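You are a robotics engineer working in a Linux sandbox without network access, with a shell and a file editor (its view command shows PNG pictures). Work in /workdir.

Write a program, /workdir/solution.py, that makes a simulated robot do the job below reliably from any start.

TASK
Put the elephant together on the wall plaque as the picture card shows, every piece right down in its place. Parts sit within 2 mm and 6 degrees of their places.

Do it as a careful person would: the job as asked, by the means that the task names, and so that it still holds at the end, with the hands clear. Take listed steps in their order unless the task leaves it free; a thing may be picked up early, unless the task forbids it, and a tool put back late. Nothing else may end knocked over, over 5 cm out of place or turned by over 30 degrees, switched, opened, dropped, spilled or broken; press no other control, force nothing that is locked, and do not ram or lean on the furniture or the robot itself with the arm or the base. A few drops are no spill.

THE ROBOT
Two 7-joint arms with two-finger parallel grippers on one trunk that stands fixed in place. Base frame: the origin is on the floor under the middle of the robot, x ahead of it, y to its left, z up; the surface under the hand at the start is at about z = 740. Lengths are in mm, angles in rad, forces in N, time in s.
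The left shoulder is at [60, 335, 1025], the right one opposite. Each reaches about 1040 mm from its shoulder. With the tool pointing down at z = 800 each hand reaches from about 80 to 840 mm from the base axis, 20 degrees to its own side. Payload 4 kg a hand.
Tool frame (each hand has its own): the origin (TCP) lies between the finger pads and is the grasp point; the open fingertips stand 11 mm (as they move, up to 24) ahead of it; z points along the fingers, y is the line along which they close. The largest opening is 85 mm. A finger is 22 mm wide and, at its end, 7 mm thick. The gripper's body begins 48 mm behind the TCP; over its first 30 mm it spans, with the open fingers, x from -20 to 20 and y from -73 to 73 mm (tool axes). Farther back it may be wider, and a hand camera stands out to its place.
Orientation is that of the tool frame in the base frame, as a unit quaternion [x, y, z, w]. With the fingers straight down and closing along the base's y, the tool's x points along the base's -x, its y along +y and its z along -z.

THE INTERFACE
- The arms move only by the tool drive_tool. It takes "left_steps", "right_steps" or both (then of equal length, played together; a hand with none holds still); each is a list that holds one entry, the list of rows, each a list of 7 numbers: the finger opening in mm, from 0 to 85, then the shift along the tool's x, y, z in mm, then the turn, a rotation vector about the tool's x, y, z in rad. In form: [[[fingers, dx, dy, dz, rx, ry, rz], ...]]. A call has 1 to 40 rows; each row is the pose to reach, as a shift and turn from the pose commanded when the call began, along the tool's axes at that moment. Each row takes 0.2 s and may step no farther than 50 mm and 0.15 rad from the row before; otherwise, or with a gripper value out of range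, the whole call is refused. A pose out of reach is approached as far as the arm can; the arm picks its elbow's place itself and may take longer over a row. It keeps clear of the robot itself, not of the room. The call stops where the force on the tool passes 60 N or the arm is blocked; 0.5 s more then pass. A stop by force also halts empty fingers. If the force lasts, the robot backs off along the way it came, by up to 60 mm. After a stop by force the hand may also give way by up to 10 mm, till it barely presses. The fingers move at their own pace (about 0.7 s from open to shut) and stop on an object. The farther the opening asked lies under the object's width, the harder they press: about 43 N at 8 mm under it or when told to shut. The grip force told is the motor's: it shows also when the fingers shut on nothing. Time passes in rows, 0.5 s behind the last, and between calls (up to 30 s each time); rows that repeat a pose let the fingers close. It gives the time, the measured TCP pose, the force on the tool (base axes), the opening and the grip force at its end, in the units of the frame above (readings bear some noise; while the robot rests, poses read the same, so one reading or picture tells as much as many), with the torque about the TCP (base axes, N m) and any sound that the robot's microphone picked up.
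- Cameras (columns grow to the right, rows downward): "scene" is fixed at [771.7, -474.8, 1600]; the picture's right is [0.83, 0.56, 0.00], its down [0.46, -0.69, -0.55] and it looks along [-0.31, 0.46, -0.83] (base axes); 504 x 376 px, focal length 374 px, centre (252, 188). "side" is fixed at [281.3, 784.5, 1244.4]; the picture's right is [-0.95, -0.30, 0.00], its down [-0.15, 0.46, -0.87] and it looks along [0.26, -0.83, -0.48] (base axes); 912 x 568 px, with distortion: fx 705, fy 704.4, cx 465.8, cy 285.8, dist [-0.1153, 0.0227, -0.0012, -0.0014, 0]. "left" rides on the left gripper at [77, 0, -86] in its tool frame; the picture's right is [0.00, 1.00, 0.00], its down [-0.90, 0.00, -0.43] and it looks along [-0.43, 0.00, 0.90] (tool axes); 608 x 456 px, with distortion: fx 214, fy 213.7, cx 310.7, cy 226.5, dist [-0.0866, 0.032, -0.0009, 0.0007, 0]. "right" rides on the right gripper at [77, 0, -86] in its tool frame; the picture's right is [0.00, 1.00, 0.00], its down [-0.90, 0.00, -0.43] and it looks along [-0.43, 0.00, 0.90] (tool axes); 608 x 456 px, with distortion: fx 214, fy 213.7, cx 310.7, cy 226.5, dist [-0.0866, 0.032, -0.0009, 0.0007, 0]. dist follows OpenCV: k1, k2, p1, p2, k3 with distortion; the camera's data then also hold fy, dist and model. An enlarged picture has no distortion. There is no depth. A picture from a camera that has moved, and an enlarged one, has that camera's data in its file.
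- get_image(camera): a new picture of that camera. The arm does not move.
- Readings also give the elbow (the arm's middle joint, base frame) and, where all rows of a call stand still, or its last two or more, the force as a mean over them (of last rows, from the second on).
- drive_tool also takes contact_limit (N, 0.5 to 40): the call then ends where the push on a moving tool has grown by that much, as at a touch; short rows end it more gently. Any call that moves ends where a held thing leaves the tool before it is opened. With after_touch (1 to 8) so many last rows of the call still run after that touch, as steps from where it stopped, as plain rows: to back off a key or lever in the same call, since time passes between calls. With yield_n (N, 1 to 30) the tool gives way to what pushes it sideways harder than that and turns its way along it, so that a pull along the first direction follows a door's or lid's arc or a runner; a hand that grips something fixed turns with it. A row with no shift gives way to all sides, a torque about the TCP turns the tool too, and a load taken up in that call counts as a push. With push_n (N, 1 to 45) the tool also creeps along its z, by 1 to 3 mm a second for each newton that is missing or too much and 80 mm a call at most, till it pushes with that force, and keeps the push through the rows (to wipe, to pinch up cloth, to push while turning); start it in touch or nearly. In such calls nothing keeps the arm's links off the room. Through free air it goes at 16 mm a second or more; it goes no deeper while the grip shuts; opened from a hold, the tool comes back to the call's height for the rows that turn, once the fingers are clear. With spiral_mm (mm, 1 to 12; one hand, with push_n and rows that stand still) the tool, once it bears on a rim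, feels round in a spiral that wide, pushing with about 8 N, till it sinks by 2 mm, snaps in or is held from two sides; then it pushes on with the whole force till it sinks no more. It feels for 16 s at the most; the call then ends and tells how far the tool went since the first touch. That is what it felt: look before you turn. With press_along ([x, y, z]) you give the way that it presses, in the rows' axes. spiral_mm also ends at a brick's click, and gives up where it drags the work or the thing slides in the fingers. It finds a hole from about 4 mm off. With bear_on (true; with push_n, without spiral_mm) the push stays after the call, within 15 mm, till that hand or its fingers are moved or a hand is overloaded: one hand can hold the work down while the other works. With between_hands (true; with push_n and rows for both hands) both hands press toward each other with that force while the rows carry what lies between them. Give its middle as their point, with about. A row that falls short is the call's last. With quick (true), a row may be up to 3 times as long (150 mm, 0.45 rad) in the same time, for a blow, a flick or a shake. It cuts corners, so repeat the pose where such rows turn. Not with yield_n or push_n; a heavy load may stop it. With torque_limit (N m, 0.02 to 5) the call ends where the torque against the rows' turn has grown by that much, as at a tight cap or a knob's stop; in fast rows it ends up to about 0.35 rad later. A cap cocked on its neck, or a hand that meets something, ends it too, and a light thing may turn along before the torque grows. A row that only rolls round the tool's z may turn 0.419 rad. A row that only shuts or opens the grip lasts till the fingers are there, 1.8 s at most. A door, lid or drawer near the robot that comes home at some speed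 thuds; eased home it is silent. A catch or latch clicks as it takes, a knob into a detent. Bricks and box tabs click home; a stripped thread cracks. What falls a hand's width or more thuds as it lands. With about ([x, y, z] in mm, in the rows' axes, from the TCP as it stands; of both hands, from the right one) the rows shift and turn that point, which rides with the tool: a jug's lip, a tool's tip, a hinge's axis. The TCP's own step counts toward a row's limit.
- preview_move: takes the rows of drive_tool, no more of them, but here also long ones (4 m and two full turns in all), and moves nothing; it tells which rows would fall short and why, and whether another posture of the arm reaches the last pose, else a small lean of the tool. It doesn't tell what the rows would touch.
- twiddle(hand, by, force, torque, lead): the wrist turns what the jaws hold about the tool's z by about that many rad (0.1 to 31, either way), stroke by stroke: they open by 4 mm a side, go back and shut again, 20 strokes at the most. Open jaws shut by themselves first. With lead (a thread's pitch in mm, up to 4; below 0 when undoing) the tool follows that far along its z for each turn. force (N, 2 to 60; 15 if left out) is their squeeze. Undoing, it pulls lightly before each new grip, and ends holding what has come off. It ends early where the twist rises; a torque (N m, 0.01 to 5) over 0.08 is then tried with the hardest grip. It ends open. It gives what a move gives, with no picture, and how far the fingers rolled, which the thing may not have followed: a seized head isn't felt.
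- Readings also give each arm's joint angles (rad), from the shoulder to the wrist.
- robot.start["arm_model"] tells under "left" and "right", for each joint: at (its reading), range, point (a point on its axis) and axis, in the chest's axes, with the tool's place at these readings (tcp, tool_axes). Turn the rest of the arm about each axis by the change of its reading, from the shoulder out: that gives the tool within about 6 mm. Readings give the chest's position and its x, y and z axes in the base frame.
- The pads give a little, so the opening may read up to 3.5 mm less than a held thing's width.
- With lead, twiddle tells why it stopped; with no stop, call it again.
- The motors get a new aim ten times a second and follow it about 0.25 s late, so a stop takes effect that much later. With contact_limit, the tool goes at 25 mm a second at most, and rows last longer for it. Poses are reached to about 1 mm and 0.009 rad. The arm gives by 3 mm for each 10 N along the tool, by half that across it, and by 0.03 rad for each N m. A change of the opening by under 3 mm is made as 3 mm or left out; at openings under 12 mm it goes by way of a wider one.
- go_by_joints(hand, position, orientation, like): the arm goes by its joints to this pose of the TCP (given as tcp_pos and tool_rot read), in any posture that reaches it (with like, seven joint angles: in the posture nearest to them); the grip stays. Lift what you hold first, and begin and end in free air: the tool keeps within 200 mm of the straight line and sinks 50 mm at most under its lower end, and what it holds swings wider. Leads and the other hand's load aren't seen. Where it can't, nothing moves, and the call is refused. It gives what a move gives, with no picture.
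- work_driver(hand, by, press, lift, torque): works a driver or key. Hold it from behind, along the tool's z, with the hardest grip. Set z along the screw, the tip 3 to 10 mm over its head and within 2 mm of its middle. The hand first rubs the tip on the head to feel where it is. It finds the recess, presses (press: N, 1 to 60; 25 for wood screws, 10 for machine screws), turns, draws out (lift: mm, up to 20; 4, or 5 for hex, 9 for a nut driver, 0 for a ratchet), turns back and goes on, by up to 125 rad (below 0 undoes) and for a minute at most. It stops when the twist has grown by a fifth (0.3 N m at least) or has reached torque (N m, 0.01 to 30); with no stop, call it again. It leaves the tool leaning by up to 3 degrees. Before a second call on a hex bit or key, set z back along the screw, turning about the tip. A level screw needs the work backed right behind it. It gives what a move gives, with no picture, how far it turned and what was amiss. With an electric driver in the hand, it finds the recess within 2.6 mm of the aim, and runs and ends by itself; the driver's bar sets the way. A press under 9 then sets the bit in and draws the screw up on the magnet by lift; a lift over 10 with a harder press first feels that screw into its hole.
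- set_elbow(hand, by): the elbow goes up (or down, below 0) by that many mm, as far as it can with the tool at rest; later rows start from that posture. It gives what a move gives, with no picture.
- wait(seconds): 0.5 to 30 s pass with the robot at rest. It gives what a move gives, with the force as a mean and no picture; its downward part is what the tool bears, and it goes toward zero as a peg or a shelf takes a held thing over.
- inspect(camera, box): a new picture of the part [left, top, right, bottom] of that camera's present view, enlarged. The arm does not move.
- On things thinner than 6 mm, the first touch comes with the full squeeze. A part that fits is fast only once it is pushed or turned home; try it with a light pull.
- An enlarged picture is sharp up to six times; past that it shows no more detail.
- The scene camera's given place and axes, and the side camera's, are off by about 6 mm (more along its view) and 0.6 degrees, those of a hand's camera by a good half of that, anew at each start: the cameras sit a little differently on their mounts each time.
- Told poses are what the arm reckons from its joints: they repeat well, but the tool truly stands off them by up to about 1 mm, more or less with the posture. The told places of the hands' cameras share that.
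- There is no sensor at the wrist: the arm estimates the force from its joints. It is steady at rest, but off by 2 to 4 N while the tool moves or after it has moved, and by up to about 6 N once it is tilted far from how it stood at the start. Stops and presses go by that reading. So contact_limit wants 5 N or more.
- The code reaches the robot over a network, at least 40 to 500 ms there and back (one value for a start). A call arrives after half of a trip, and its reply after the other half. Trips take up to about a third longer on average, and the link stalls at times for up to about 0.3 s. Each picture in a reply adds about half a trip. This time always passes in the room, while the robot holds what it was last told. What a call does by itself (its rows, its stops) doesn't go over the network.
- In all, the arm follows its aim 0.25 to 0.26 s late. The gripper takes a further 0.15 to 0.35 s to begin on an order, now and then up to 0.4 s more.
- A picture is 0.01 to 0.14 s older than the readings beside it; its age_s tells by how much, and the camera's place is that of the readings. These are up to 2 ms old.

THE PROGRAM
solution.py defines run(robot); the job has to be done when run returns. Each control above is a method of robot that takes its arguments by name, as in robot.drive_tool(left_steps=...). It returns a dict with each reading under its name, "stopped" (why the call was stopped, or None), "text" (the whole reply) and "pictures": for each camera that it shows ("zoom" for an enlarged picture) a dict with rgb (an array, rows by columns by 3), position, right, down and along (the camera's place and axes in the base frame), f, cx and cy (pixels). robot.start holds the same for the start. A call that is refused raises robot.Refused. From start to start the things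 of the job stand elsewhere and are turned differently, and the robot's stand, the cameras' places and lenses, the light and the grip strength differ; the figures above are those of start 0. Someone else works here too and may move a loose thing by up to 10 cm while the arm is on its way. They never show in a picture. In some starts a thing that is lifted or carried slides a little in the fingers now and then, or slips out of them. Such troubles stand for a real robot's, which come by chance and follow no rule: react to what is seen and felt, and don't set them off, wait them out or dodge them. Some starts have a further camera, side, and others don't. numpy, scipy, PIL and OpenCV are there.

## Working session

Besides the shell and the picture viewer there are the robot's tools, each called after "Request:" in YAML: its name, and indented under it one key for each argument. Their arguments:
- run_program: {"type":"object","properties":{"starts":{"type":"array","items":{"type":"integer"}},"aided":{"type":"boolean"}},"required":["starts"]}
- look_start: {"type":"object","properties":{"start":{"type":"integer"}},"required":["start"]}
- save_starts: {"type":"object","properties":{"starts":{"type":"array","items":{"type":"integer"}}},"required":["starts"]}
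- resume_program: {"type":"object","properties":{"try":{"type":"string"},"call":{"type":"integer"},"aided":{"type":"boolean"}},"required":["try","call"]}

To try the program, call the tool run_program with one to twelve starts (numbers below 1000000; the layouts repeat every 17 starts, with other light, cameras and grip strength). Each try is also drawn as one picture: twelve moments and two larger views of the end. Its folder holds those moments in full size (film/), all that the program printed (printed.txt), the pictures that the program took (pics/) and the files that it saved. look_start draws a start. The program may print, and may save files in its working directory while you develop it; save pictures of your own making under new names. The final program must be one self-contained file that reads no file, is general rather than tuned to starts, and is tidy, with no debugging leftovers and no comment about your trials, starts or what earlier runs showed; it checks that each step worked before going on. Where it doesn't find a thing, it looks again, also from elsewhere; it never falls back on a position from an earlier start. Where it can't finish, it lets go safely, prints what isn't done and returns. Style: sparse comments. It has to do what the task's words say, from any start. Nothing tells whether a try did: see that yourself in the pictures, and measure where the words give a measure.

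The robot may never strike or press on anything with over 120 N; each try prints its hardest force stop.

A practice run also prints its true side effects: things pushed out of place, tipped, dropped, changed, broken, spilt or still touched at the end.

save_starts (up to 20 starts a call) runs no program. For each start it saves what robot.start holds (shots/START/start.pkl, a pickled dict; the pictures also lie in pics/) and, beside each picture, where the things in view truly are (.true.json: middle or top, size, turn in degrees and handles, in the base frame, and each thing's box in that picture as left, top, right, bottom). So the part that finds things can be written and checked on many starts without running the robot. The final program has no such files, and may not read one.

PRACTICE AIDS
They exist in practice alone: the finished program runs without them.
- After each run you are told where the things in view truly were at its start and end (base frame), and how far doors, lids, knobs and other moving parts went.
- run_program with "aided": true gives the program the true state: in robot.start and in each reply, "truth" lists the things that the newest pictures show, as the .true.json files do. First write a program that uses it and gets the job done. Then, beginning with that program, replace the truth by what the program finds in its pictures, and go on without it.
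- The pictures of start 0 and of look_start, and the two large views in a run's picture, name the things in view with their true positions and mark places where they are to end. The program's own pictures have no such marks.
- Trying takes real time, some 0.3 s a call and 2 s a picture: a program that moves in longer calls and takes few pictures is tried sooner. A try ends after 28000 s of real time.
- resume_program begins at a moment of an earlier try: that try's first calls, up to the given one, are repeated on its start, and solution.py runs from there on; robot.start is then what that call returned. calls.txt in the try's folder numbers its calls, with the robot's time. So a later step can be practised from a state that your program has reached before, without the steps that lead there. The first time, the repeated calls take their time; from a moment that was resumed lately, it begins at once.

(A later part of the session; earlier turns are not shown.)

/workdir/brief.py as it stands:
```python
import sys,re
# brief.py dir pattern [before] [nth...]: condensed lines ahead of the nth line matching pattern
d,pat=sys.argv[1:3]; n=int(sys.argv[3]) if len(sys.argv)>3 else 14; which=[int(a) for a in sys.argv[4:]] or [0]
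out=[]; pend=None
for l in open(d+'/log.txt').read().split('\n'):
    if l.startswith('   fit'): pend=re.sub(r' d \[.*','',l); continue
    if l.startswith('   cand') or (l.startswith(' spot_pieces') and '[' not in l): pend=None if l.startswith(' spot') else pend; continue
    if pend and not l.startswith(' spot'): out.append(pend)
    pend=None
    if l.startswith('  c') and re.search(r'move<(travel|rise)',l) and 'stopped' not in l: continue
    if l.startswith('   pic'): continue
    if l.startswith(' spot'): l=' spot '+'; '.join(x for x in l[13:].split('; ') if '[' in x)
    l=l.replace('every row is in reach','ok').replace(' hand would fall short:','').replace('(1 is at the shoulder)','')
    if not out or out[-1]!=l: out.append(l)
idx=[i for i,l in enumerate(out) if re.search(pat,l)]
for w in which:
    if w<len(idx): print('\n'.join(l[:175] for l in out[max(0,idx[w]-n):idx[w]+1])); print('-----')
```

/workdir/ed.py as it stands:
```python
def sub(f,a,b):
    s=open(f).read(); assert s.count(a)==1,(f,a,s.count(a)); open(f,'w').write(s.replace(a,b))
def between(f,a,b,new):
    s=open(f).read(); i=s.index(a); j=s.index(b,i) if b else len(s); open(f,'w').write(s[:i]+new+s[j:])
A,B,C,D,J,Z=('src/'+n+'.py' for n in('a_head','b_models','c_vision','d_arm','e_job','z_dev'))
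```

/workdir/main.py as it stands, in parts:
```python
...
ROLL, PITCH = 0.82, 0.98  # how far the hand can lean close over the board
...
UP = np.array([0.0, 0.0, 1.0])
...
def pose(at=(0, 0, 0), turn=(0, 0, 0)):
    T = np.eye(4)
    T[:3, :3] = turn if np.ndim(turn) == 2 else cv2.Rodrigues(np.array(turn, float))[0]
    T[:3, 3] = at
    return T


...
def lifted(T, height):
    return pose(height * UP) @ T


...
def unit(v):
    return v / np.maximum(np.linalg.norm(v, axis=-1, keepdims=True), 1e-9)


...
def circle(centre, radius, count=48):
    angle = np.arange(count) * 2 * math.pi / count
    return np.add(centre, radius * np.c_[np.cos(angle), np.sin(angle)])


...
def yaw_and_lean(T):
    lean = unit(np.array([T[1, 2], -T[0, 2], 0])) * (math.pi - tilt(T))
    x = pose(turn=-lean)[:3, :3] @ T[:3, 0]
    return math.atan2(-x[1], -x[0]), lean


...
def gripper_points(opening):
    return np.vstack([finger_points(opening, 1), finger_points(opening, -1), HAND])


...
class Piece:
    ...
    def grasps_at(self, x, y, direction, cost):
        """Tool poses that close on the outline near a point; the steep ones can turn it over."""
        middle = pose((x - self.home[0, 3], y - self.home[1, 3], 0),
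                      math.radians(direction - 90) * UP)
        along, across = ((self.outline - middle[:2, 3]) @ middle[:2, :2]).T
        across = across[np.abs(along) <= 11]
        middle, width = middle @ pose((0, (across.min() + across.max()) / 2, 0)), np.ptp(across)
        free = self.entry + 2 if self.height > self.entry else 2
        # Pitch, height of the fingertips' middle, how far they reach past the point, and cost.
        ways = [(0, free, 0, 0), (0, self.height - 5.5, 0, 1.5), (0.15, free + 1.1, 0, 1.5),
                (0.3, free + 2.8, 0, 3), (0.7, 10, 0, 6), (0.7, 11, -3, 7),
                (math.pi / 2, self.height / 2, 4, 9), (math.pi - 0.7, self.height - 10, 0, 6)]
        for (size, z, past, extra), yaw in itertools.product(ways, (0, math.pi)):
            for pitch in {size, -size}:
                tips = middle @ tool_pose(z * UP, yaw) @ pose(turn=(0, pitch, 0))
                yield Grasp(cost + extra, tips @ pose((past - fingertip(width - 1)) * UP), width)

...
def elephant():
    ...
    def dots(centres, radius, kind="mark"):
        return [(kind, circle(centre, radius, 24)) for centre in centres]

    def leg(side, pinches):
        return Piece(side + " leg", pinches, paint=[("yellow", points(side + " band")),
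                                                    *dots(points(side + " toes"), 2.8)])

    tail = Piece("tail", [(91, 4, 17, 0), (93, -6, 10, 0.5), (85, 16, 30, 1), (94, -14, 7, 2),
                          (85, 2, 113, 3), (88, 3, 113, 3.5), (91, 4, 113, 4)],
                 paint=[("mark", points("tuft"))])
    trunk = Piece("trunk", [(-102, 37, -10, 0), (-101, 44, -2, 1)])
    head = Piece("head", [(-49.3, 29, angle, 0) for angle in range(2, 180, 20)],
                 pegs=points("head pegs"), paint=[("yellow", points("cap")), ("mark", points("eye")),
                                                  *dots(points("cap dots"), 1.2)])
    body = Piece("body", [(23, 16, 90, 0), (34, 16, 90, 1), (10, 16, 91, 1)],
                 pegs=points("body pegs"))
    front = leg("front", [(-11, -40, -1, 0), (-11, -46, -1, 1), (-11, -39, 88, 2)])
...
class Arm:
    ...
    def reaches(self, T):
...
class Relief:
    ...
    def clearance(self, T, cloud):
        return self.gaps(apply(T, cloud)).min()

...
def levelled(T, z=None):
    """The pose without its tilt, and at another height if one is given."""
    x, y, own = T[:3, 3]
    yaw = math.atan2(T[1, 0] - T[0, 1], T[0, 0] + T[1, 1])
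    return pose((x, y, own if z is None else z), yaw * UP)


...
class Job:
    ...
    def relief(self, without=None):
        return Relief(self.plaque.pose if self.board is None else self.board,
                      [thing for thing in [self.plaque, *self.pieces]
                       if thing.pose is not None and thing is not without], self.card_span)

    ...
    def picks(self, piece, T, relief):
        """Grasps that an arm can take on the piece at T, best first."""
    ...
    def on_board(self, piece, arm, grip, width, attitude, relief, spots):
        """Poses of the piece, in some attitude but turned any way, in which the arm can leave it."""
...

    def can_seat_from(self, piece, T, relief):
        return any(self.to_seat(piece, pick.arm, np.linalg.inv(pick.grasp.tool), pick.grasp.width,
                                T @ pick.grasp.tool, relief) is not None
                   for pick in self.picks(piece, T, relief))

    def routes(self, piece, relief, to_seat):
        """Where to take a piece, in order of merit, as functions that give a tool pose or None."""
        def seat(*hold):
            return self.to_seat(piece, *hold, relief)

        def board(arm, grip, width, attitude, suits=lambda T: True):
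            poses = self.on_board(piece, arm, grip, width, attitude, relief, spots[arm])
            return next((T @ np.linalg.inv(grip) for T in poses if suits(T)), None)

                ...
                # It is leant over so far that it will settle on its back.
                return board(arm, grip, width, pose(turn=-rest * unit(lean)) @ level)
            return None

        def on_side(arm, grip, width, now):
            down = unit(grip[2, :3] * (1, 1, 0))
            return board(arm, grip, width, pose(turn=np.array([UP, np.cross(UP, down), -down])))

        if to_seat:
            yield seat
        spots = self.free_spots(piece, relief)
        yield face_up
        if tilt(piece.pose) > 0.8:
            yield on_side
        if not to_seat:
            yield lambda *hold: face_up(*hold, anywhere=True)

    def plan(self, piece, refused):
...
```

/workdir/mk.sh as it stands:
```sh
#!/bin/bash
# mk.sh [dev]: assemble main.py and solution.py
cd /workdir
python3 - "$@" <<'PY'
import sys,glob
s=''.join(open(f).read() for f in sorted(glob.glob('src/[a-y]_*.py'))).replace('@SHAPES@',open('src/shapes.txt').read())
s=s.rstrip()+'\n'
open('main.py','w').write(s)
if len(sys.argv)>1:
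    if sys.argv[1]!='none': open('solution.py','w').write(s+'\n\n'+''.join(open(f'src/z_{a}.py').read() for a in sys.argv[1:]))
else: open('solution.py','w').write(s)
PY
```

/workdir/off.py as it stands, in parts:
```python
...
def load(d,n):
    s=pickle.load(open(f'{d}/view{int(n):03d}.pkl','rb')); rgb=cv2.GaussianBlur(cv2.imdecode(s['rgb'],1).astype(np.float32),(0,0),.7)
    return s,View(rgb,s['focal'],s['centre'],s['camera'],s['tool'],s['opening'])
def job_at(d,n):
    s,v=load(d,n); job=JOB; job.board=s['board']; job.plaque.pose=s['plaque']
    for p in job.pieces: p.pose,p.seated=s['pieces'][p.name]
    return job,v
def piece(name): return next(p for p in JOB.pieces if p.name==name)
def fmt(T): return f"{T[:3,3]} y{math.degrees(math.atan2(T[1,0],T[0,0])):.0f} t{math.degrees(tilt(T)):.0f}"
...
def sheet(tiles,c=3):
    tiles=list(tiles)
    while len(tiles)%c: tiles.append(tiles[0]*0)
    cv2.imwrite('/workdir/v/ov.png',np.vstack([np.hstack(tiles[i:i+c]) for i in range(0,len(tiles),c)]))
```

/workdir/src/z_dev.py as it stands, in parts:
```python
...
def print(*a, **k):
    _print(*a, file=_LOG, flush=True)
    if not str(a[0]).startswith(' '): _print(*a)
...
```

Request:
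run_program:
  starts: [8,14,13,3]
  aided: true

```text
start 8: the program ran to its end; ended at 585 s after 352 calls; force stops 0; side effects: none; picture: runs/015_start8/film.png
truly, at the start (base frame, mm): body piece middle [501.0, 242.0, 762.0], turned -27.0 degrees; head piece middle [530.0, -150.0, 762.0], turned -140.0 degrees; trunk piece middle [551.0, -301.0, 756.0], turned -153.0 degrees; front leg piece middle [610.0, 336.0, 756.0], turned -10.0 degrees; hind leg piece middle [640.0, -156.0, 756.0], turned 100.0 degrees; tail piece middle [640.0, 243.0, 756.0], turned -57.0 degrees; ear piece middle [739.0, 256.0, 753.0], turned -73.0 degrees; saddle cloth piece middle [715.0, -249.0, 753.0], turned -75.0 degrees; mirror boss middle [451.0, -146.0, 750.0], turned 85.0 degrees; wall plaque middle [590.0, 40.0, 754.0], turned -90.0 degrees; cream project board middle [640.0, 40.0, 744.0], turned -90.0 degrees
truly, at the end (base frame, mm): body piece middle [607.0, 19.0, 768.0], turned -90.0 degrees; head piece middle [620.0, 90.0, 768.0], turned -90.0 degrees; trunk piece middle [620.0, 130.0, 762.0], turned -90.0 degrees; front leg piece middle [552.0, 51.0, 762.0], turned -90.0 degrees; hind leg piece middle [552.0, -21.0, 762.0], turned -90.0 degrees; tail piece middle [593.0, -46.0, 762.0], turned -91.0 degrees; ear piece middle [616.0, 73.0, 776.0], turned -90.0 degrees; saddle cloth piece middle [610.0, 15.0, 776.0], turned -90.0 degrees; mirror boss middle [605.0, 15.0, 780.0], turned 134.0 degrees
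DROPPED tail [544.  59. 759.]
GO 52
hind leg: it is not where it was; looking again
The elephant is together.
calls 352 pics 122 cpu 50.944524117

start 14: the program ran to its end; ended at 875 s after 490 calls; force stops 0; side effects: none; picture: runs/015_start14/film.png
truly, at the start (base frame, mm): body piece middle [536.0, 257.0, 762.0], turned -70.0 degrees; head piece middle [530.0, -150.0, 762.0], turned -140.0 degrees; trunk piece middle [470.0, -283.0, 756.0], turned 82.0 degrees; front leg piece middle [610.0, 336.0, 756.0], turned -10.0 degrees; hind leg piece middle [615.0, -146.0, 756.0], turned 50.0 degrees; tail piece middle [712.0, 165.0, 756.0], turned -5.0 degrees; ear piece middle [750.0, 272.0, 753.0], turned 152.0 degrees; saddle cloth piece middle [663.0, -252.0, 753.0], turned 49.0 degrees; mirror boss middle [781.0, -180.0, 757.0], turned -127.0 degrees; wall plaque middle [590.0, 40.0, 754.0], turned -90.0 degrees; cream project board middle [640.0, 40.0, 744.0], turned -90.0 degrees
truly, at the end (base frame, mm): body piece middle [606.0, 19.0, 768.0], turned -90.0 degrees; head piece middle [619.0, 90.0, 768.0], turned -90.0 degrees; trunk piece middle [619.0, 130.0, 762.0], turned -90.0 degrees; front leg piece middle [551.0, 51.0, 762.0], turned -90.0 degrees; hind leg piece middle [552.0, -20.0, 762.0], turned -90.0 degrees; tail piece middle [592.0, -46.0, 762.0], turned -90.0 degrees; ear piece middle [616.0, 73.0, 776.0], turned -90.0 degrees; saddle cloth piece middle [609.0, 15.0, 776.0], turned -90.0 degrees; mirror boss middle [603.0, 16.0, 780.0], turned 102.0 degrees
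DROPPED tail [715. 167. 801.]
DROPPED mirror boss [630. 109. 759.]
GO 68
tail: the fingers did not close on it; looking again
trunk: it slipped out of the fingers; looking again
trunk: it slipped out of the fingers; looking again
The elephant is together.
calls 490 pics 155 cpu 113.923768888

start 13: the program ran to its end; ended at 695 s after 350 calls; force stops 0; side effects: none; picture: runs/015_start13/film.png
truly, at the start (base frame, mm): body piece middle [498.0, 247.0, 762.0], turned 92.0 degrees; head piece middle [500.0, -136.0, 762.0], turned -39.0 degrees; trunk piece middle [519.0, -285.0, 756.0], turned -143.0 degrees; front leg piece middle [610.0, 336.0, 756.0], turned -10.0 degrees; hind leg piece middle [615.0, -146.0, 756.0], turned 50.0 degrees; tail piece middle [633.0, 260.0, 756.0], turned -84.0 degrees; ear piece middle [739.0, 289.0, 753.0], turned 81.0 degrees; saddle cloth piece middle [611.0, -244.0, 753.0], turned 120.0 degrees; mirror boss middle [663.0, -326.0, 750.0], turned -175.0 degrees; wall plaque middle [590.0, 40.0, 754.0], turned -90.0 degrees; cream project board middle [640.0, 40.0, 744.0], turned -90.0 degrees
truly, at the end (base frame, mm): body piece middle [606.0, 19.0, 768.0], turned -90.0 degrees; head piece middle [619.0, 89.0, 768.0], turned -90.0 degrees; trunk piece middle [620.0, 130.0, 762.0], turned -90.0 degrees; front leg piece middle [551.0, 51.0, 762.0], turned -90.0 degrees; hind leg piece middle [552.0, -20.0, 762.0], turned -90.0 degrees; tail piece middle [593.0, -46.0, 762.0], turned -90.0 degrees; ear piece middle [614.0, 73.0, 776.0], turned -90.0 degrees; saddle cloth piece middle [609.0, 15.0, 776.0], turned -90.0 degrees; mirror boss middle [604.0, 15.0, 780.0], turned 128.0 degrees
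DROPPED tail [634. 259. 801.]
GO 56
The elephant is together.
calls 350 pics 119 cpu 54.416955013

start 3: the program ran to its end; ended at 1442 s after 664 calls; force stops 0; side effects: none; picture: runs/015_start3/film.png
truly, at the start (base frame, mm): body piece middle [505.0, 282.0, 762.0], turned -151.0 degrees; head piece middle [520.0, -171.0, 762.0], turned -163.0 degrees; trunk piece middle [488.0, -262.0, 756.0], turned 20.0 degrees; front leg piece middle [610.0, 336.0, 756.0], turned -10.0 degrees; hind leg piece middle [615.0, -146.0, 756.0], turned 50.0 degrees; tail piece middle [626.0, 223.0, 756.0], turned -125.0 degrees; ear piece middle [726.0, 308.0, 753.0], turned -163.0 degrees; saddle cloth piece middle [634.0, -236.0, 753.0], turned -55.0 degrees; mirror boss middle [753.0, -191.0, 757.0], turned -81.0 degrees; wall plaque middle [590.0, 40.0, 754.0], turned -90.0 degrees; cream project board middle [640.0, 40.0, 744.0], turned -90.0 degrees
truly, at the end (base frame, mm): body piece middle [606.0, 19.0, 768.0], turned -90.0 degrees; head piece middle [619.0, 89.0, 768.0], turned -90.0 degrees; trunk piece middle [619.0, 130.0, 762.0], turned -89.0 degrees; front leg piece middle [551.0, 51.0, 762.0], turned -90.0 degrees; hind leg piece middle [552.0, -21.0, 762.0], turned -90.0 degrees; tail piece middle [639.0, 253.0, 754.0], turned 139.0 degrees; ear piece middle [615.0, 74.0, 776.0], turned -90.0 degrees; saddle cloth piece middle [609.0, 15.0, 776.0], turned -90.0 degrees; mirror boss middle [603.0, 16.0, 780.0], turned -81.0 degrees
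DROPPED tail [625. 220. 801.]
DROPPED front leg [611. 335. 801.]
GO 81
tail: the fingers did not close on it; looking again
tail: the fingers did not close on it; looking again
tail: the fingers did not close on it; looking again
tail: the fingers did not close on it; looking again
tail: it slipped out of the fingers; looking again
tail: the fingers did not close on it; looking again
tail: the fingers did not close on it; looking again
front leg: it slipped out of the fingers; looking again
front leg: it slipped out of the fingers; looking again
Not in place: tail
calls 664 pics 233 cpu 387.088024222
```

```bash
cd /workdir && python3 brief.py runs/015_start3 "did not close" 9 0 1 2 3 | cut -c1-190; python3 brief.py runs/015_start14 "did not close" 9 0
```

```text
 spot mirror boss: [ 754.  -192.9  744.6] yaw 0.1 tilt 4.2 cpu 0.3
 plan tail left cost 15.0 gcost 13 w 65.5 open 85 pitch 90 target [563. 214. 769.] cpu 0.0
 spot tail: [636.8 243.1 756.1] yaw 141.7 tilt 90.0 cpu 6.7
 plan tail left cost 15.0 gcost 13 w 65.5 open 85 pitch 90 target [563. 214. 769.] cpu 0.0
   preview ok
   fit634 resting_pose tail pics [37, 38] share 0.99 -> [636.9 243.  756.3] yaw 141.5 tilt 90.0
  c115 t252.2 left move<take n4  at [645.  246.5 794.6] miss [-0.1 -0.9  0.6] [-0.2 -0.1  0. ] w4.2 j567 [-0.4  1.2 -0.8] o85/85.0 F[-0.3, 2.0, 1.4]
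  c116 t254.2 left lower<take n7 [7.0] at [643.6 249.  771.8] miss [ 0.   0.4 -0.3] [-0.2 -0.1 -0.1] w4.2 j567 [-0.4  1.1 -0.8] o85/85.0 F[-0.7, 0.3, 1.4]
  c117 t256.4 left set_fingers<take n5  at [644.8 248.1 775.5] miss [ 1.2 -0.6  3.5] [-0.4  0.1  0.1] w4.2 j567 [-0.4  1.1 -0.8] o56/57.3 F[-1.0, -0.3, 6.8]
tail: the fingers did not close on it; looking again
-----
 spot saddle cloth: [ 635.2 -234.4  747.6] yaw -54.6 tilt 7.6 cpu 0.2
 plan tail left cost 17.0 gcost 13 w 65.5 open 85 pitch 90 target [563. 214. 769.] cpu 0.0
 spot tail: [636.8 243.2 756.1] yaw 141.4 tilt 90.0 cpu 6.3
 plan tail left cost 17.0 gcost 13 w 65.5 open 85 pitch 90 target [563. 214. 769.] cpu 0.0
   preview ok
   fit1175 resting_pose tail pics [57, 58] share 0.99 -> [637.1 243.2 756.2] yaw 141.2 tilt 90.0
  c167 t394.4 left move<take n4  at [645.3 247.8 793.7] miss [-0.1  0.4 -0.3] [ 0.3 -0.1 -0. ] w4.2 j567 [-0.6  1.2 -0.7] o85/85.0 F[-1.6, -0.5, -1.2]
  c168 t396.3 left lower<take n7 [7.0] at [644.1 249.4 771.7] miss [ 0.3  0.7 -0.4] [ 0.3 -0.1 -0. ] w4.2 j567 [-0.6  1.2 -0.7] o85/85.0 F[1.9, 0.3, 0.3]
  c169 t398.5 left set_fingers<take n5  at [645.  248.3 775.4] miss [ 1.1 -0.6  3.4] [-0.3  0.2  0.1] w4.2 j567 [-0.6  1.2 -0.6] o56/57.3 F[1.3, 1.9, 4.1]
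tail: the fingers did not close on it; looking again
-----
 spot mirror boss: [ 752.9 -190.5  748. ] yaw 0.0 tilt 0.0 cpu 2.4
 plan tail left cost 19.0 gcost 13 w 65.5 open 85 pitch 90 target [563. 214. 769.] cpu 0.0
 spot tail: [636.4 243.5 755.9] yaw 141.2 tilt 90.0 cpu 6.0
 plan tail left cost 19.0 gcost 13 w 65.5 open 85 pitch 90 target [563. 214. 769.] cpu 0.0
   preview ok
   fit1528 resting_pose tail pics [70, 71] share 0.99 -> [636.7 243.5 756.1] yaw 141.0 tilt 90.0
  c205 t491.7 left move<take n4  at [645.  247.8 793.7] miss [ 0.   0.1 -0.1] [ 0.2  0.2 -0.2] w4.2 j567 [-0.8  1.3 -0.6] o85/85.0 F[-0.4, -0.2, -0.8]
  c206 t493.7 left lower<take n7 [7.0] at [643.8 248.2 772. ] miss [ 0.4 -0.8  0.1] [ 0.   0.1 -0.2] w4.2 j567 [-0.8  1.3 -0.6] o85/85.0 F[-1.6, 2.3, -0.5]
  c207 t495.5 left set_fingers<take n5  at [644.7 248.3 776.9] miss [ 1.2 -0.5  4.9] [-0.2  0.   0.2] w4.2 j567 [-0.8  1.3 -0.6] o56/56.9 F[-1.0, 2.3, -1.5] stopped in row 1 (
tail: the fingers did not close on it; looking again
-----
 spot mirror boss: [ 752.8 -190.4  748.2] yaw 0.0 tilt 0.0 cpu 2.6
 plan tail left cost 21.0 gcost 13 w 65.5 open 85 pitch 90 target [563. 214. 769.] cpu 0.0
 spot tail: [636.3 243.9 756.1] yaw 140.8 tilt 90.0 cpu 7.1
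 plan tail left cost 21.0 gcost 13 w 65.5 open 85 pitch 90 target [563. 214. 769.] cpu 0.0
   preview ok
   fit1872 resting_pose tail pics [83, 84] share 0.99 -> [636.4 244.  756.3] yaw 140.6 tilt 90.0
  c242 t588.0 left move<take n4  at [644.6 248.4 794.2] miss [-0.1  0.2  0.2] [-0.2 -0.3  0.1] w4.2 j567 [-0.9  1.3 -0.5] o85/85.0 F[-0.3, -0.1, -0.2]
  c243 t590.0 left lower<take n7 [7.0] at [642.7 249.5 771.8] miss [-0.4  0.  -0.3] [0.3 0.1 0.1] w4.2 j567 [-0.9  1.3 -0.5] o85/85.0 F[-1.6, 0.5, -0.5]
  c244 t592.2 left set_fingers<take n5  at [643.9 248.3 775.2] miss [ 0.9 -1.2  3.2] [-0.1  0.1  0.1] w4.2 j567 [-0.9  1.3 -0.5] o56/57.3 F[-4.7, -0.8, 5.0]
tail: the fingers did not close on it; looking again
-----
  c114 t234.0 left set_fingers<let_go n3  at [630.  225.6 778.5] miss [0.  0.  0.1] [-0. -0. -0.] w1.8 j567 [0.1 0.9 1.3] o23/23.4 F[-0.1, -0.5, 0.6]
 plan tail left cost 14.1 gcost 12 w 65.5 open 85 pitch 90 target [621. 213. 770.] cpu 0.0
 spot tail: [621.5 226.7 756. ] yaw -89.9 tilt 90.0 cpu 11.2
 plan tail left cost 13.7 gcost 12 w 65.5 open 85 pitch 90 target [623. 212. 770.] cpu 0.0
   preview ok
   fit500 resting_pose tail pics [33, 34] share 0.99 -> [621.7 226.8 756.6] yaw -90.2 tilt 90.0
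  c123 t258.6 left move<take n4  at [630.  223.8 797. ] miss [-0.2 -0.7  0.2] [-0.2  0.1  0.1] w3.4 j567 [-0.3  1.  -0. ] o85/85.0 F[-0.6, -0.8, -0.3]
  c124 t260.5 left lower<take n7 [7.0] at [630.8 226.8 774.2] miss [ 0.6  0.9 -0.6] [-0.2  0.1  0.1] w3.4 j567 [-0.3  0.9  0. ] o85/85.0 F[0.6, -0.1, 1.3]
  c125 t262.0 left set_fingers<take n5  at [631.  226.6 776. ] miss [0.6 0.5 1.4] [0.6 0.2 0.2] w3.4 j567 [-0.3  0.9  0. ] o56/56.7 F[0.8, -0.6, 2.0] stopped in row 3 (left ha
tail: the fingers did not close on it; looking again
-----
```

```bash
cd /workdir && cat > t13.py <<'EOF'
exec(open('off.py').read())
p=piece('tail'); im=np.full((700,1400,3),255,np.uint8)
o=p.outline+p.home[:2,3]
f=lambda xy:np.c_[(xy[:,0]-50)*8,700-(xy[:,1]+40)*8].astype(np.int32)
for x in range(50,130,10): cv2.line(im,((x-50)*8,0),((x-50)*8,700),(220,220,220)); cv2.putText(im,str(x),((x-50)*8,12),0,.4,(0,0,0))
for y in range(-40,50,10): cv2.line(im,(0,700-(y+40)*8),(640,700-(y+40)*8),(220,220,220)); cv2.putText(im,str(y),(0,700-(y+40)*8),0,.4,(0,0,0))
cv2.polylines(im,[f(o)],True,(0,0,255),2); cv2.circle(im,tuple(f(p.home[None,:2,3])[0].tolist()),4,(0,0,0),-1)
hull=cv2.convexHull(o.astype(np.float32))[:,0]; cv2.polylines(im,[f(hull)],True,(255,0,0),1)
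s,v=load('runs/015_start3',38); im[:456,700:1308]=cv2.resize(v.rgb.astype(np.uint8),(608,456))[...,::-1]
cv2.imwrite('v/ov.png',im)
h=(p.outline@circle((0,0),1,72).T).max(0); print([(i*5,round(x,1)) for i,x in enumerate(h) if x<=min(h[i-1],h[(i+1)%72])])
EOF
python3 t13.py
```

```text
[(15, np.float64(8.5)), (200, np.float64(8.9))]
```

View /workdir/v/ov.png

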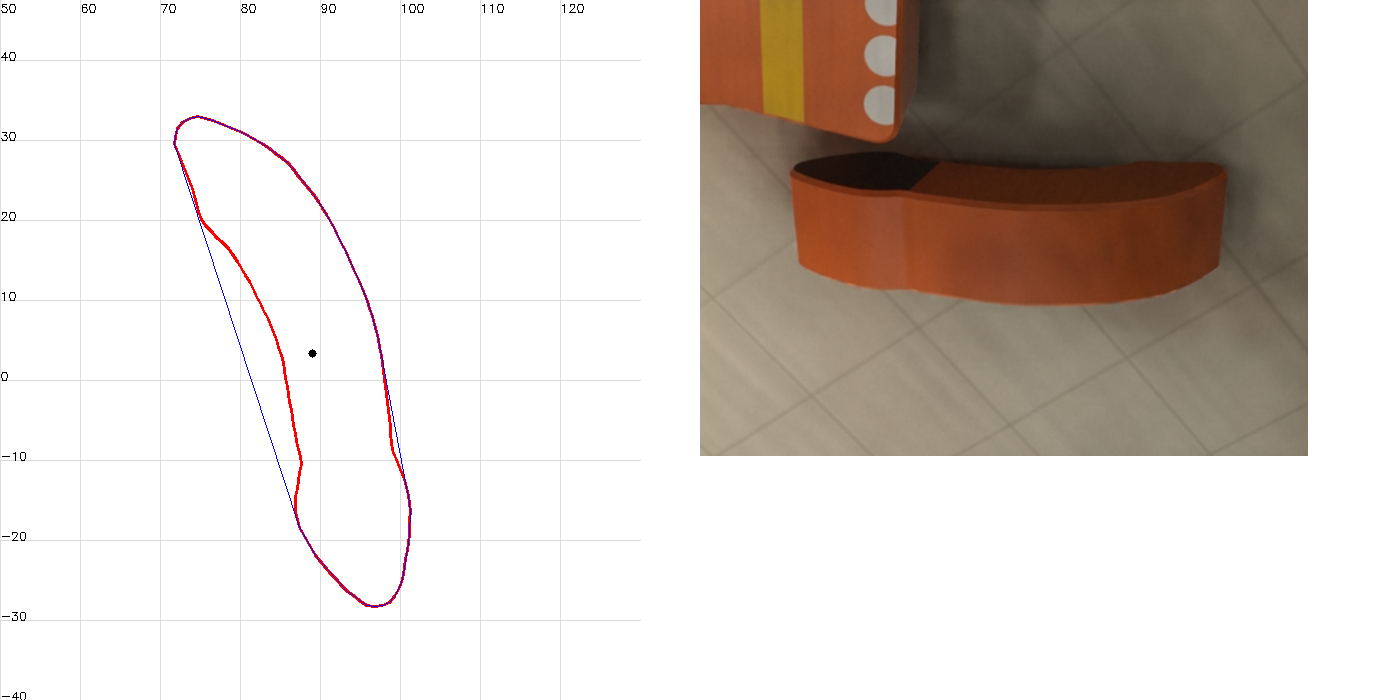

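```bash
cd /workdir && cat > e14.py <<'EOF'
exec(open('ed.py').read())
sub(B,"(85, 2, 113, 3), (88, 3, 113, 3.5), (91, 4, 113, 4)],","(89, 3.4, 105, 3), (89, 3.4, 110, 3)],")
sub(B,"(math.pi / 2, self.height / 2, 4, 9), (math.pi - 0.7, self.height - 10, 0, 6)]",
      "(math.pi / 2, self.height / 2, min(8, -along.min() - 1, along.max() - 1), 9),\n                (math.pi - 0.7, self.height - 10, 0, 6)]")
EOF
python3 e14.py && ./mk.sh none && python3 tplan.py | grep -E "tail|boss|leg" && cat > t14.py <<'EOF'
exec(open('off.py').read())
for d,n in (('runs/015_start3',38),('runs/015_start14',34)):
    job,v=job_at(d,n); p=piece('tail'); rel=job.relief(p); print(fmt(p.pose))
    for g in p.grasps:
        tool=p.pose@g.tool
        if g.width>30 and tool[2,2]<-0.9:
            print(f"w{g.width:.1f} cost{g.cost} z{tool[2,2]:.2f} y{tool[2,1]:.2f} reach",[bool(a.reaches(lifted(tool,45))) for a in job.arms],'clear',[float(round(rel.clearance(tool,gripper_points(o)),1)) for o in (g.width-1,g.width+4,g.width+8)])
    pick,t=job.plan(p,set()); print(pick and (pick.grasp.cost,pick.grasp.width))
EOF
python3 t14.py
```

```text
tail side P0 F90 F90 F90 P0 F90 F90 F90 0.1s
tail over P90 P90 P90 P90 P90 P90 P90 P90 0.0s
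front leg side F43 F43 F43 F43 F43 F43 F43 F43 0.0s
front leg over P90 P90 P90 P90 P90 P90 P90 P90 0.0s
hind leg side F43 F43 F43 F43 F43 F43 F43 F43 0.0s
hind leg over P90 P90 P90 P90 P90 P90 P90 P90 0.0s
mirror boss side F90 F90 F90 F90 F90 P0 F90 F90 0.1s
mirror boss over P90 P90 P90 P90 P90 P90 P90 P90 0.0s
[636.8 243.1 756.1] y142 t90
w65.1 cost12 z-1.00 y0.05 reach [True, False] clear [-0.8, 0.4, 1.5]
w65.1 cost12 z-1.00 y-0.05 reach [True, False] clear [-0.8, 0.4, 1.5]
w65.5 cost12 z-1.00 y-0.03 reach [True, False] clear [-0.3, 1.0, 2.2]
w65.5 cost12 z-1.00 y0.03 reach [True, False] clear [-0.3, 1.0, 2.2]
(2, 17.0)
[621.5 226.7 756. ] y-90 t90
w65.1 cost12 z-1.00 y-0.09 reach [False, False] clear [-2.3, -1.1, -0.1]
w65.1 cost12 z-1.00 y0.09 reach [True, False] clear [-2.3, -1.1, -0.1]
w65.5 cost12 z-1.00 y0.00 reach [False, False] clear [0.8, 2.1, 3.4]
w65.5 cost12 z-1.00 y-0.00 reach [True, False] clear [0.8, 2.1, 3.4]
(2, 17.0)
```

```bash
cd /workdir && cat > e15.py <<'EOF'
exec(open('ed.py').read())
between(B,"        # Pitch, height of the fingertips' middle","        for (size, z, past, extra), yaw",'''        deep = min(10, -along.min(), along.max())
        # Pitch, height of the fingertips' middle, how far they reach past the point, and cost.
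        ways = [(0, free, 0, 0), (0, self.height - 5.5, 0, 1.5), (0.15, free + 1.1, 0, 1.5),
                (0.3, free + 2.8, 0, 3), (0.7, 10, 0, 6), (0.7, 11, -3, 7),
                (math.pi / 2, self.height / 2, deep - 2, 9),
                (math.pi / 2, self.height / 2, deep - 3.2, 10),
                (math.pi - 0.7, self.height - 10, 0, 6)]
''')
sub(B,"(89, 3.4, 105, 3), (89, 3.4, 110, 3)],","(89, 3.4, 107, 3), (89, 3.4, 110, 3)],")
EOF
python3 e15.py && ./mk.sh none && python3 tplan.py | grep -E "tail|boss|leg" && python3 t14.py
```

```text
tail side P0 F90 F90 F90 P0 F90 F90 F90 0.1s
tail over P90 P90 P90 P90 P90 P90 P90 P90 0.0s
front leg side F43 F43 F43 F43 F43 F43 F43 F43 0.0s
front leg over P90 P90 P90 P90 P90 P90 P90 P90 0.0s
hind leg side F43 F43 F43 F43 F43 F43 F43 F43 0.0s
hind leg over P90 P90 P90 P90 P90 P90 P90 P90 0.0s
mirror boss side P34 P34 F90 P34 P34 P0 P34 P34 0.1s
mirror boss over P90 P90 P90 P90 P90 P90 P90 P90 0.0s
[636.8 243.1 756.1] y142 t90
w65.3 cost12 z-1.00 y0.02 reach [True, False] clear [1.5, 2.8, 4.0]
w65.3 cost12 z-1.00 y-0.02 reach [True, False] clear [1.5, 2.8, 4.0]
w65.3 cost13 z-1.00 y0.02 reach [True, False] clear [2.7, 4.0, 5.2]
w65.3 cost13 z-1.00 y-0.02 reach [True, False] clear [2.7, 4.0, 5.2]
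w65.5 cost12 z-1.00 y-0.03 reach [True, False] clear [0.7, 2.0, 3.2]
w65.5 cost12 z-1.00 y0.03 reach [True, False] clear [0.7, 2.0, 3.2]
w65.5 cost13 z-1.00 y-0.03 reach [True, False] clear [1.9, 3.2, 4.4]
w65.5 cost13 z-1.00 y0.03 reach [True, False] clear [1.9, 3.2, 4.4]
(2, 17.0)
[621.5 226.7 756. ] y-90 t90
w65.3 cost12 z-1.00 y-0.05 reach [False, False] clear [-0.0, 1.3, 2.4]
w65.3 cost12 z-1.00 y0.05 reach [True, False] clear [-0.0, 1.3, 2.4]
w65.3 cost13 z-1.00 y-0.05 reach [False, False] clear [1.2, 2.5, 3.6]
w65.3 cost13 z-1.00 y0.05 reach [True, False] clear [1.2, 2.5, 3.6]
w65.5 cost12 z-1.00 y0.00 reach [False, False] clear [1.8, 3.1, 4.4]
w65.5 cost12 z-1.00 y-0.00 reach [True, False] clear [1.8, 3.1, 4.4]
w65.5 cost13 z-1.00 y0.00 reach [False, False] clear [3.0, 4.3, 5.6]
w65.5 cost13 z-1.00 y-0.00 reach [True, False] clear [3.0, 4.3, 5.6]
(2, 17.0)
```

```bash
cd /workdir && cat > e16.py <<'EOF'
exec(open('ed.py').read())
sub(B,"""                (math.pi / 2, self.height / 2, deep - 2, 9),
                (math.pi / 2, self.height / 2, deep - 3.2, 10),
""","""                (math.pi / 2, 12, deep - 2, 9), (math.pi / 2, 12, deep - 3.2, 10),
""")
EOF
python3 e16.py && ./mk.sh none && python3 tplan.py && python3 t14.py | grep -v ^w
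```

```text
tail side P0 P34 F90 F90 P34 P34 P34 P34 0.0s
tail over P90 P90 P90 P90 P90 P90 P90 P90 0.0s
trunk side F43 F43 F43 F43 F43 F43 F43 F43 0.0s
trunk over P90 P90 P90 none0 P90 P90 P90 none0 0.0s
head side F43 F43 F43 F43 F43 F43 F43 F43 0.0s
head over P90 P90 P90 P90 P90 P90 P90 P90 0.0s
body side F43 F43 F43 F43 F43 F43 F43 F43 0.0s
body over P90 P90 P90 none0 P90 P90 P90 P90 0.0s
front leg side F43 F43 F43 F43 F43 F43 F43 F43 0.0s
front leg over P90 P90 P90 P90 P90 P90 P90 P90 0.0s
hind leg side F43 F43 F43 F43 F43 F43 F43 F43 0.0s
hind leg over P90 P90 P90 P90 P90 P90 P90 P90 0.0s
ear side F43 none0 F43 F43 F43 F43 F43 F43 0.0s
ear over P90 P90 P90 P90 P90 P90 P90 P90 0.0s
saddle cloth side F43 F43 F43 F43 F43 F43 F43 F43 0.0s
saddle cloth over P90 P90 P90 P90 P90 P90 P90 P90 0.0s
mirror boss side P34 P34 F90 P34 P34 P0 P34 P34 0.1s
mirror boss over P90 P90 P90 P90 P90 P90 P90 P90 0.0s
[636.8 243.1 756.1] y142 t90
(12, np.float64(65.28915608458078))
[621.5 226.7 756. ] y-90 t90
(12, np.float64(65.47199729262348))
```

```bash
cd /workdir && cat > e17.py <<'EOF'
exec(open('ed.py').read())
between(J,"    def can_seat_from(self","    def routes(self",'''    def leads_on(self, route, piece, T, relief):
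        """Whether the piece could be taken at T and be brought on by the route."""
        return any(route(pick.arm, np.linalg.inv(pick.grasp.tool), pick.grasp.width,
                         T @ pick.grasp.tool) is not None for pick in self.picks(piece, T, relief))

''')
between(J,"        def board(arm, grip","        if to_seat:",'''        def board(arm, grip, width, attitude, then):
            for T in self.on_board(piece, arm, grip, width, attitude, relief, spots[arm]):
                if then is None or self.leads_on(then, piece, T, relief):
                    return T @ np.linalg.inv(grip)
            return None

        def face_up(arm, grip, width, now, then=seat):
            level = levelled(now @ grip)
            lean = yaw_and_lean(level @ np.linalg.inv(grip))[1]
            rest = np.linalg.norm(lean) - (ROLL if abs(grip[1, 2]) > 0.5 else PITCH)
            if rest < 0:
                return board(arm, grip, width, level, then)
            if rest < piece.tipping - 0.1:
                # It is leant over so far that it will settle on its back.
                return board(arm, grip, width, pose(turn=-rest * unit(lean)) @ level, None)
            return None

        def on_side(arm, grip, width, now):
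            down = unit(grip[2, :3] * (1, 1, 0))
            attitude = pose(turn=np.array([UP, np.cross(UP, down), -down]))
            return board(arm, grip, width, attitude, face_up)

''')
sub(J,"face_up(*hold, anywhere=True)","face_up(*hold, then=None)")
EOF
python3 e17.py && ./mk.sh none && python3 tplan.py && ./mk.sh dev drop
```

```text
tail side P0 P34 F90 F90 P34 P34 P34 P34 0.0s
tail over P90 P90 P90 P90 P90 P90 P90 P90 0.0s
trunk side F43 F43 F43 F43 F43 F43 F43 F43 0.0s
trunk over P90 P90 P90 none0 P90 P90 P90 none0 0.0s
head side F43 F43 F43 F43 F43 F43 F43 F43 0.0s
head over P90 P90 P90 P90 P90 P90 P90 P90 0.0s
body side F43 F43 F43 F43 F43 F43 F43 F43 0.0s
body over P90 P90 P90 none0 P90 P90 P90 P90 0.0s
front leg side F43 F43 F43 F43 F43 F43 F43 F43 0.0s
front leg over P90 P90 P90 P90 P90 P90 P90 P90 0.0s
hind leg side F43 F43 F43 F43 F43 F43 F43 F43 0.0s
hind leg over P90 P90 P90 P90 P90 P90 P90 P90 0.0s
ear side F43 none0 F43 F43 F43 F43 F43 F43 0.0s
ear over P90 P90 P90 P90 P90 P90 P90 P90 0.0s
saddle cloth side F43 F43 F43 F43 F43 F43 F43 F43 0.0s
saddle cloth over P90 P90 P90 P90 P90 P90 P90 P90 0.0s
mirror boss side P34 P34 F90 P34 P34 P0 P34 P34 0.1s
mirror boss over P90 P90 P90 P90 P90 P90 P90 P90 0.1s
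```

Request:
run_program:
  starts: [3,5,7,11,18]
  aided: true

```text
start 3: the program ran to its end; ended at 1690 s after 698 calls; force stops 0; side effects: none; picture: runs/016_start3/film.png
truly, at the start (base frame, mm): body piece middle [505.0, 282.0, 762.0], turned -151.0 degrees; head piece middle [520.0, -171.0, 762.0], turned -163.0 degrees; trunk piece middle [488.0, -262.0, 756.0], turned 20.0 degrees; front leg piece middle [610.0, 336.0, 756.0], turned -10.0 degrees; hind leg piece middle [615.0, -146.0, 756.0], turned 50.0 degrees; tail piece middle [626.0, 223.0, 756.0], turned -125.0 degrees; ear piece middle [726.0, 308.0, 753.0], turned -163.0 degrees; saddle cloth piece middle [634.0, -236.0, 753.0], turned -55.0 degrees; mirror boss middle [753.0, -191.0, 757.0], turned -81.0 degrees; wall plaque middle [590.0, 40.0, 754.0], turned -90.0 degrees; cream project board middle [640.0, 40.0, 744.0], turned -90.0 degrees
truly, at the end (base frame, mm): body piece middle [607.0, 19.0, 768.0], turned -90.0 degrees; head piece middle [620.0, 89.0, 768.0], turned -90.0 degrees; trunk piece middle [620.0, 131.0, 762.0], turned -90.0 degrees; front leg piece middle [552.0, 52.0, 762.0], turned -90.0 degrees; hind leg piece middle [552.0, -20.0, 762.0], turned -90.0 degrees; tail piece middle [585.0, 233.0, 754.0], turned -128.0 degrees; ear piece middle [616.0, 73.0, 776.0], turned -90.0 degrees; saddle cloth piece middle [610.0, 16.0, 776.0], turned -90.0 degrees; mirror boss middle [605.0, 16.0, 780.0], turned -81.0 degrees
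DROPPED tail [625. 220. 802.]
DROPPED hind leg [ 615. -145.  801.]
GO 77
tail: it slipped out of the fingers; looking again
tail: there is no way to take it; looking again
tail: the arm was stopped on its way; looking again
tail: there is no way to take it; looking again
tail: it slipped out of the fingers; looking again
tail: it slipped out of the fingers; looking again
tail: it slipped out of the fingers; looking again
head: it slipped out of the fingers; looking again
body: it slipped out of the fingers; looking again
hind leg: it slipped out of the fingers; looking again
Not in place: tail
calls 698 pics 249 cpu 595.750192817

start 5: the program ran to its end; ended at 921 s after 424 calls; force stops 0; side effects: none; picture: runs/016_start5/film.png
truly, at the start (base frame, mm): body piece middle [518.0, 316.0, 762.0], turned 130.0 degrees; head piece middle [500.0, -135.0, 762.0], turned -69.0 degrees; trunk piece middle [496.0, -277.0, 756.0], turned 98.0 degrees; front leg piece middle [610.0, 336.0, 756.0], turned -10.0 degrees; hind leg piece middle [615.0, -146.0, 756.0], turned 50.0 degrees; tail piece middle [654.0, 216.0, 756.0], turned 92.0 degrees; ear piece middle [741.0, 291.0, 753.0], turned -80.0 degrees; saddle cloth piece middle [668.0, -235.0, 753.0], turned -59.0 degrees; mirror boss middle [764.0, -209.0, 757.0], turned 157.0 degrees; wall plaque middle [590.0, 40.0, 754.0], turned -90.0 degrees; cream project board middle [640.0, 40.0, 744.0], turned -90.0 degrees
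truly, at the end (base frame, mm): body piece middle [606.0, 19.0, 768.0], turned -90.0 degrees; head piece middle [619.0, 90.0, 768.0], turned -90.0 degrees; trunk piece middle [620.0, 130.0, 762.0], turned -90.0 degrees; front leg piece middle [552.0, 51.0, 762.0], turned -90.0 degrees; hind leg piece middle [552.0, -21.0, 762.0], turned -90.0 degrees; tail piece middle [645.0, 180.0, 754.0], turned 3.0 degrees; ear piece middle [616.0, 74.0, 776.0], turned -90.0 degrees; saddle cloth piece middle [608.0, 15.0, 776.0], turned -90.0 degrees; mirror boss middle [603.0, 15.0, 780.0], turned 157.0 degrees
DROPPED tail [653. 219. 801.]
DROPPED hind leg [ 614. -145.  802.]
GO 70
tail: there is no way to take it; looking again
The tail cannot be found.
trunk: it is not where it was; looking again
hind leg: it slipped out of the fingers; looking again
Not in place: tail
calls 424 pics 148 cpu 192.362013031

start 7: the program ran to its end; ended at 531 s after 316 calls; force stops 0; side effects: none; picture: runs/016_start7/film.png
truly, at the start (base frame, mm): body piece middle [502.0, 355.0, 762.0], turned -11.0 degrees; head piece middle [506.0, -96.0, 762.0], turned 133.0 degrees; trunk piece middle [511.0, -207.0, 756.0], turned -57.0 degrees; front leg piece middle [610.0, 386.0, 756.0], turned -10.0 degrees; hind leg piece middle [647.0, -77.0, 756.0], turned -91.0 degrees; tail piece middle [626.0, 273.0, 756.0], turned -125.0 degrees; ear piece middle [727.0, 350.0, 753.0], turned 175.0 degrees; saddle cloth piece middle [634.0, -185.0, 753.0], turned -55.0 degrees; mirror boss middle [703.0, -201.0, 757.0], turned -65.0 degrees; wall plaque middle [590.0, 90.0, 754.0], turned -90.0 degrees; cream project board middle [640.0, 90.0, 744.0], turned -90.0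 degrees
truly, at the end (base frame, mm): body piece middle [607.0, 69.0, 768.0], turned -90.0 degrees; head piece middle [620.0, 139.0, 768.0], turned -90.0 degrees; trunk piece middle [620.0, 180.0, 762.0], turned -90.0 degrees; front leg piece middle [552.0, 101.0, 762.0], turned -90.0 degrees; hind leg piece middle [552.0, 29.0, 762.0], turned -90.0 degrees; tail piece middle [593.0, 3.0, 762.0], turned -91.0 degrees; ear piece middle [616.0, 123.0, 776.0], turned -90.0 degrees; saddle cloth piece middle [609.0, 65.0, 776.0], turned -90.0 degrees; mirror boss middle [604.0, 65.0, 780.0], turned -64.0 degrees
DROPPED tail [625. 269. 801.]
DROPPED hind leg [648. -78. 801.]
GO 75
The elephant is together.
calls 316 pics 112 cpu 31.554854163

start 11: the program ran to its end; ended at 1282 s after 508 calls; force stops 0; side effects: none; picture: runs/016_start11/film.png
truly, at the start (base frame, mm): body piece middle [501.0, 285.0, 762.0], turned -156.0 degrees; head piece middle [503.0, -160.0, 762.0], turned 104.0 degrees; trunk piece middle [486.0, -246.0, 756.0], turned 104.0 degrees; front leg piece middle [604.0, 379.0, 756.0], turned -52.0 degrees; hind leg piece middle [615.0, -146.0, 756.0], turned 50.0 degrees; tail piece middle [693.0, 203.0, 756.0], turned -105.0 degrees; ear piece middle [743.0, 269.0, 753.0], turned -156.0 degrees; saddle cloth piece middle [634.0, -235.0, 753.0], turned -55.0 degrees; mirror boss middle [711.0, -228.0, 757.0], turned -109.0 degrees; wall plaque middle [590.0, 40.0, 754.0], turned -90.0 degrees; cream project board middle [640.0, 40.0, 744.0], turned -90.0 degrees
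truly, at the end (base frame, mm): body piece middle [606.0, 19.0, 768.0], turned -90.0 degrees; head piece middle [619.0, 89.0, 768.0], turned -91.0 degrees; trunk piece middle [620.0, 130.0, 762.0], turned -90.0 degrees; front leg piece middle [551.0, 51.0, 762.0], turned -90.0 degrees; hind leg piece middle [552.0, -20.0, 762.0], turned -90.0 degrees; tail piece middle [710.0, 248.0, 756.0], turned 79.0 degrees; ear piece middle [615.0, 73.0, 776.0], turned -91.0 degrees; saddle cloth piece middle [609.0, 15.0, 776.0], turned -90.0 degrees; mirror boss middle [604.0, 16.0, 780.0], turned -108.0 degrees
DROPPED tail [693. 201. 801.]
DROPPED hind leg [545.  11. 759.]
GO 69
tail: it is not where it was; looking again
tail: there is no place to set it down; looking again
tail: it is not where it was; looking again
tail: it is not where it was; looking again
tail: there is no way to take it; looking again
tail: there is no place to set it down; looking again
tail: there is no place to set it down; looking again
Not in place: tail
calls 508 pics 178 cpu 294.769732977

start 18: the program ran to its end; ended at 477 s after 301 calls; force stops 0; side effects: none; picture: runs/016_start18/film.png
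truly, at the start (base frame, mm): body piece middle [489.0, 318.0, 762.0], turned 108.0 degrees; head piece middle [523.0, -143.0, 762.0], turned 11.0 degrees; trunk piece middle [499.0, -290.0, 756.0], turned -80.0 degrees; front leg piece middle [610.0, 336.0, 756.0], turned -10.0 degrees; hind leg piece middle [658.0, -164.0, 756.0], turned -148.0 degrees; tail piece middle [667.0, 259.0, 756.0], turned -2.0 degrees; ear piece middle [744.0, 300.0, 753.0], turned -171.0 degrees; saddle cloth piece middle [621.0, -284.0, 753.0], turned -34.0 degrees; mirror boss middle [728.0, -195.0, 757.0], turned -54.0 degrees; wall plaque middle [590.0, 40.0, 754.0], turned -90.0 degrees; cream project board middle [640.0, 40.0, 744.0], turned -90.0 degrees
truly, at the end (base frame, mm): body piece middle [607.0, 19.0, 768.0], turned -90.0 degrees; head piece middle [619.0, 89.0, 768.0], turned -90.0 degrees; trunk piece middle [619.0, 130.0, 762.0], turned -90.0 degrees; front leg piece middle [552.0, 51.0, 762.0], turned -90.0 degrees; hind leg piece middle [552.0, -20.0, 762.0], turned -90.0 degrees; tail piece middle [593.0, -46.0, 762.0], turned -90.0 degrees; ear piece middle [615.0, 73.0, 776.0], turned -90.0 degrees; saddle cloth piece middle [610.0, 15.0, 776.0], turned -90.0 degrees; mirror boss middle [604.0, 15.0, 780.0], turned -54.0 degrees
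DROP failed it is not where it was
DROPPED hind leg [543.  48. 759.]
GO 61
The elephant is together.
calls 301 pics 104 cpu 31.871902793
```

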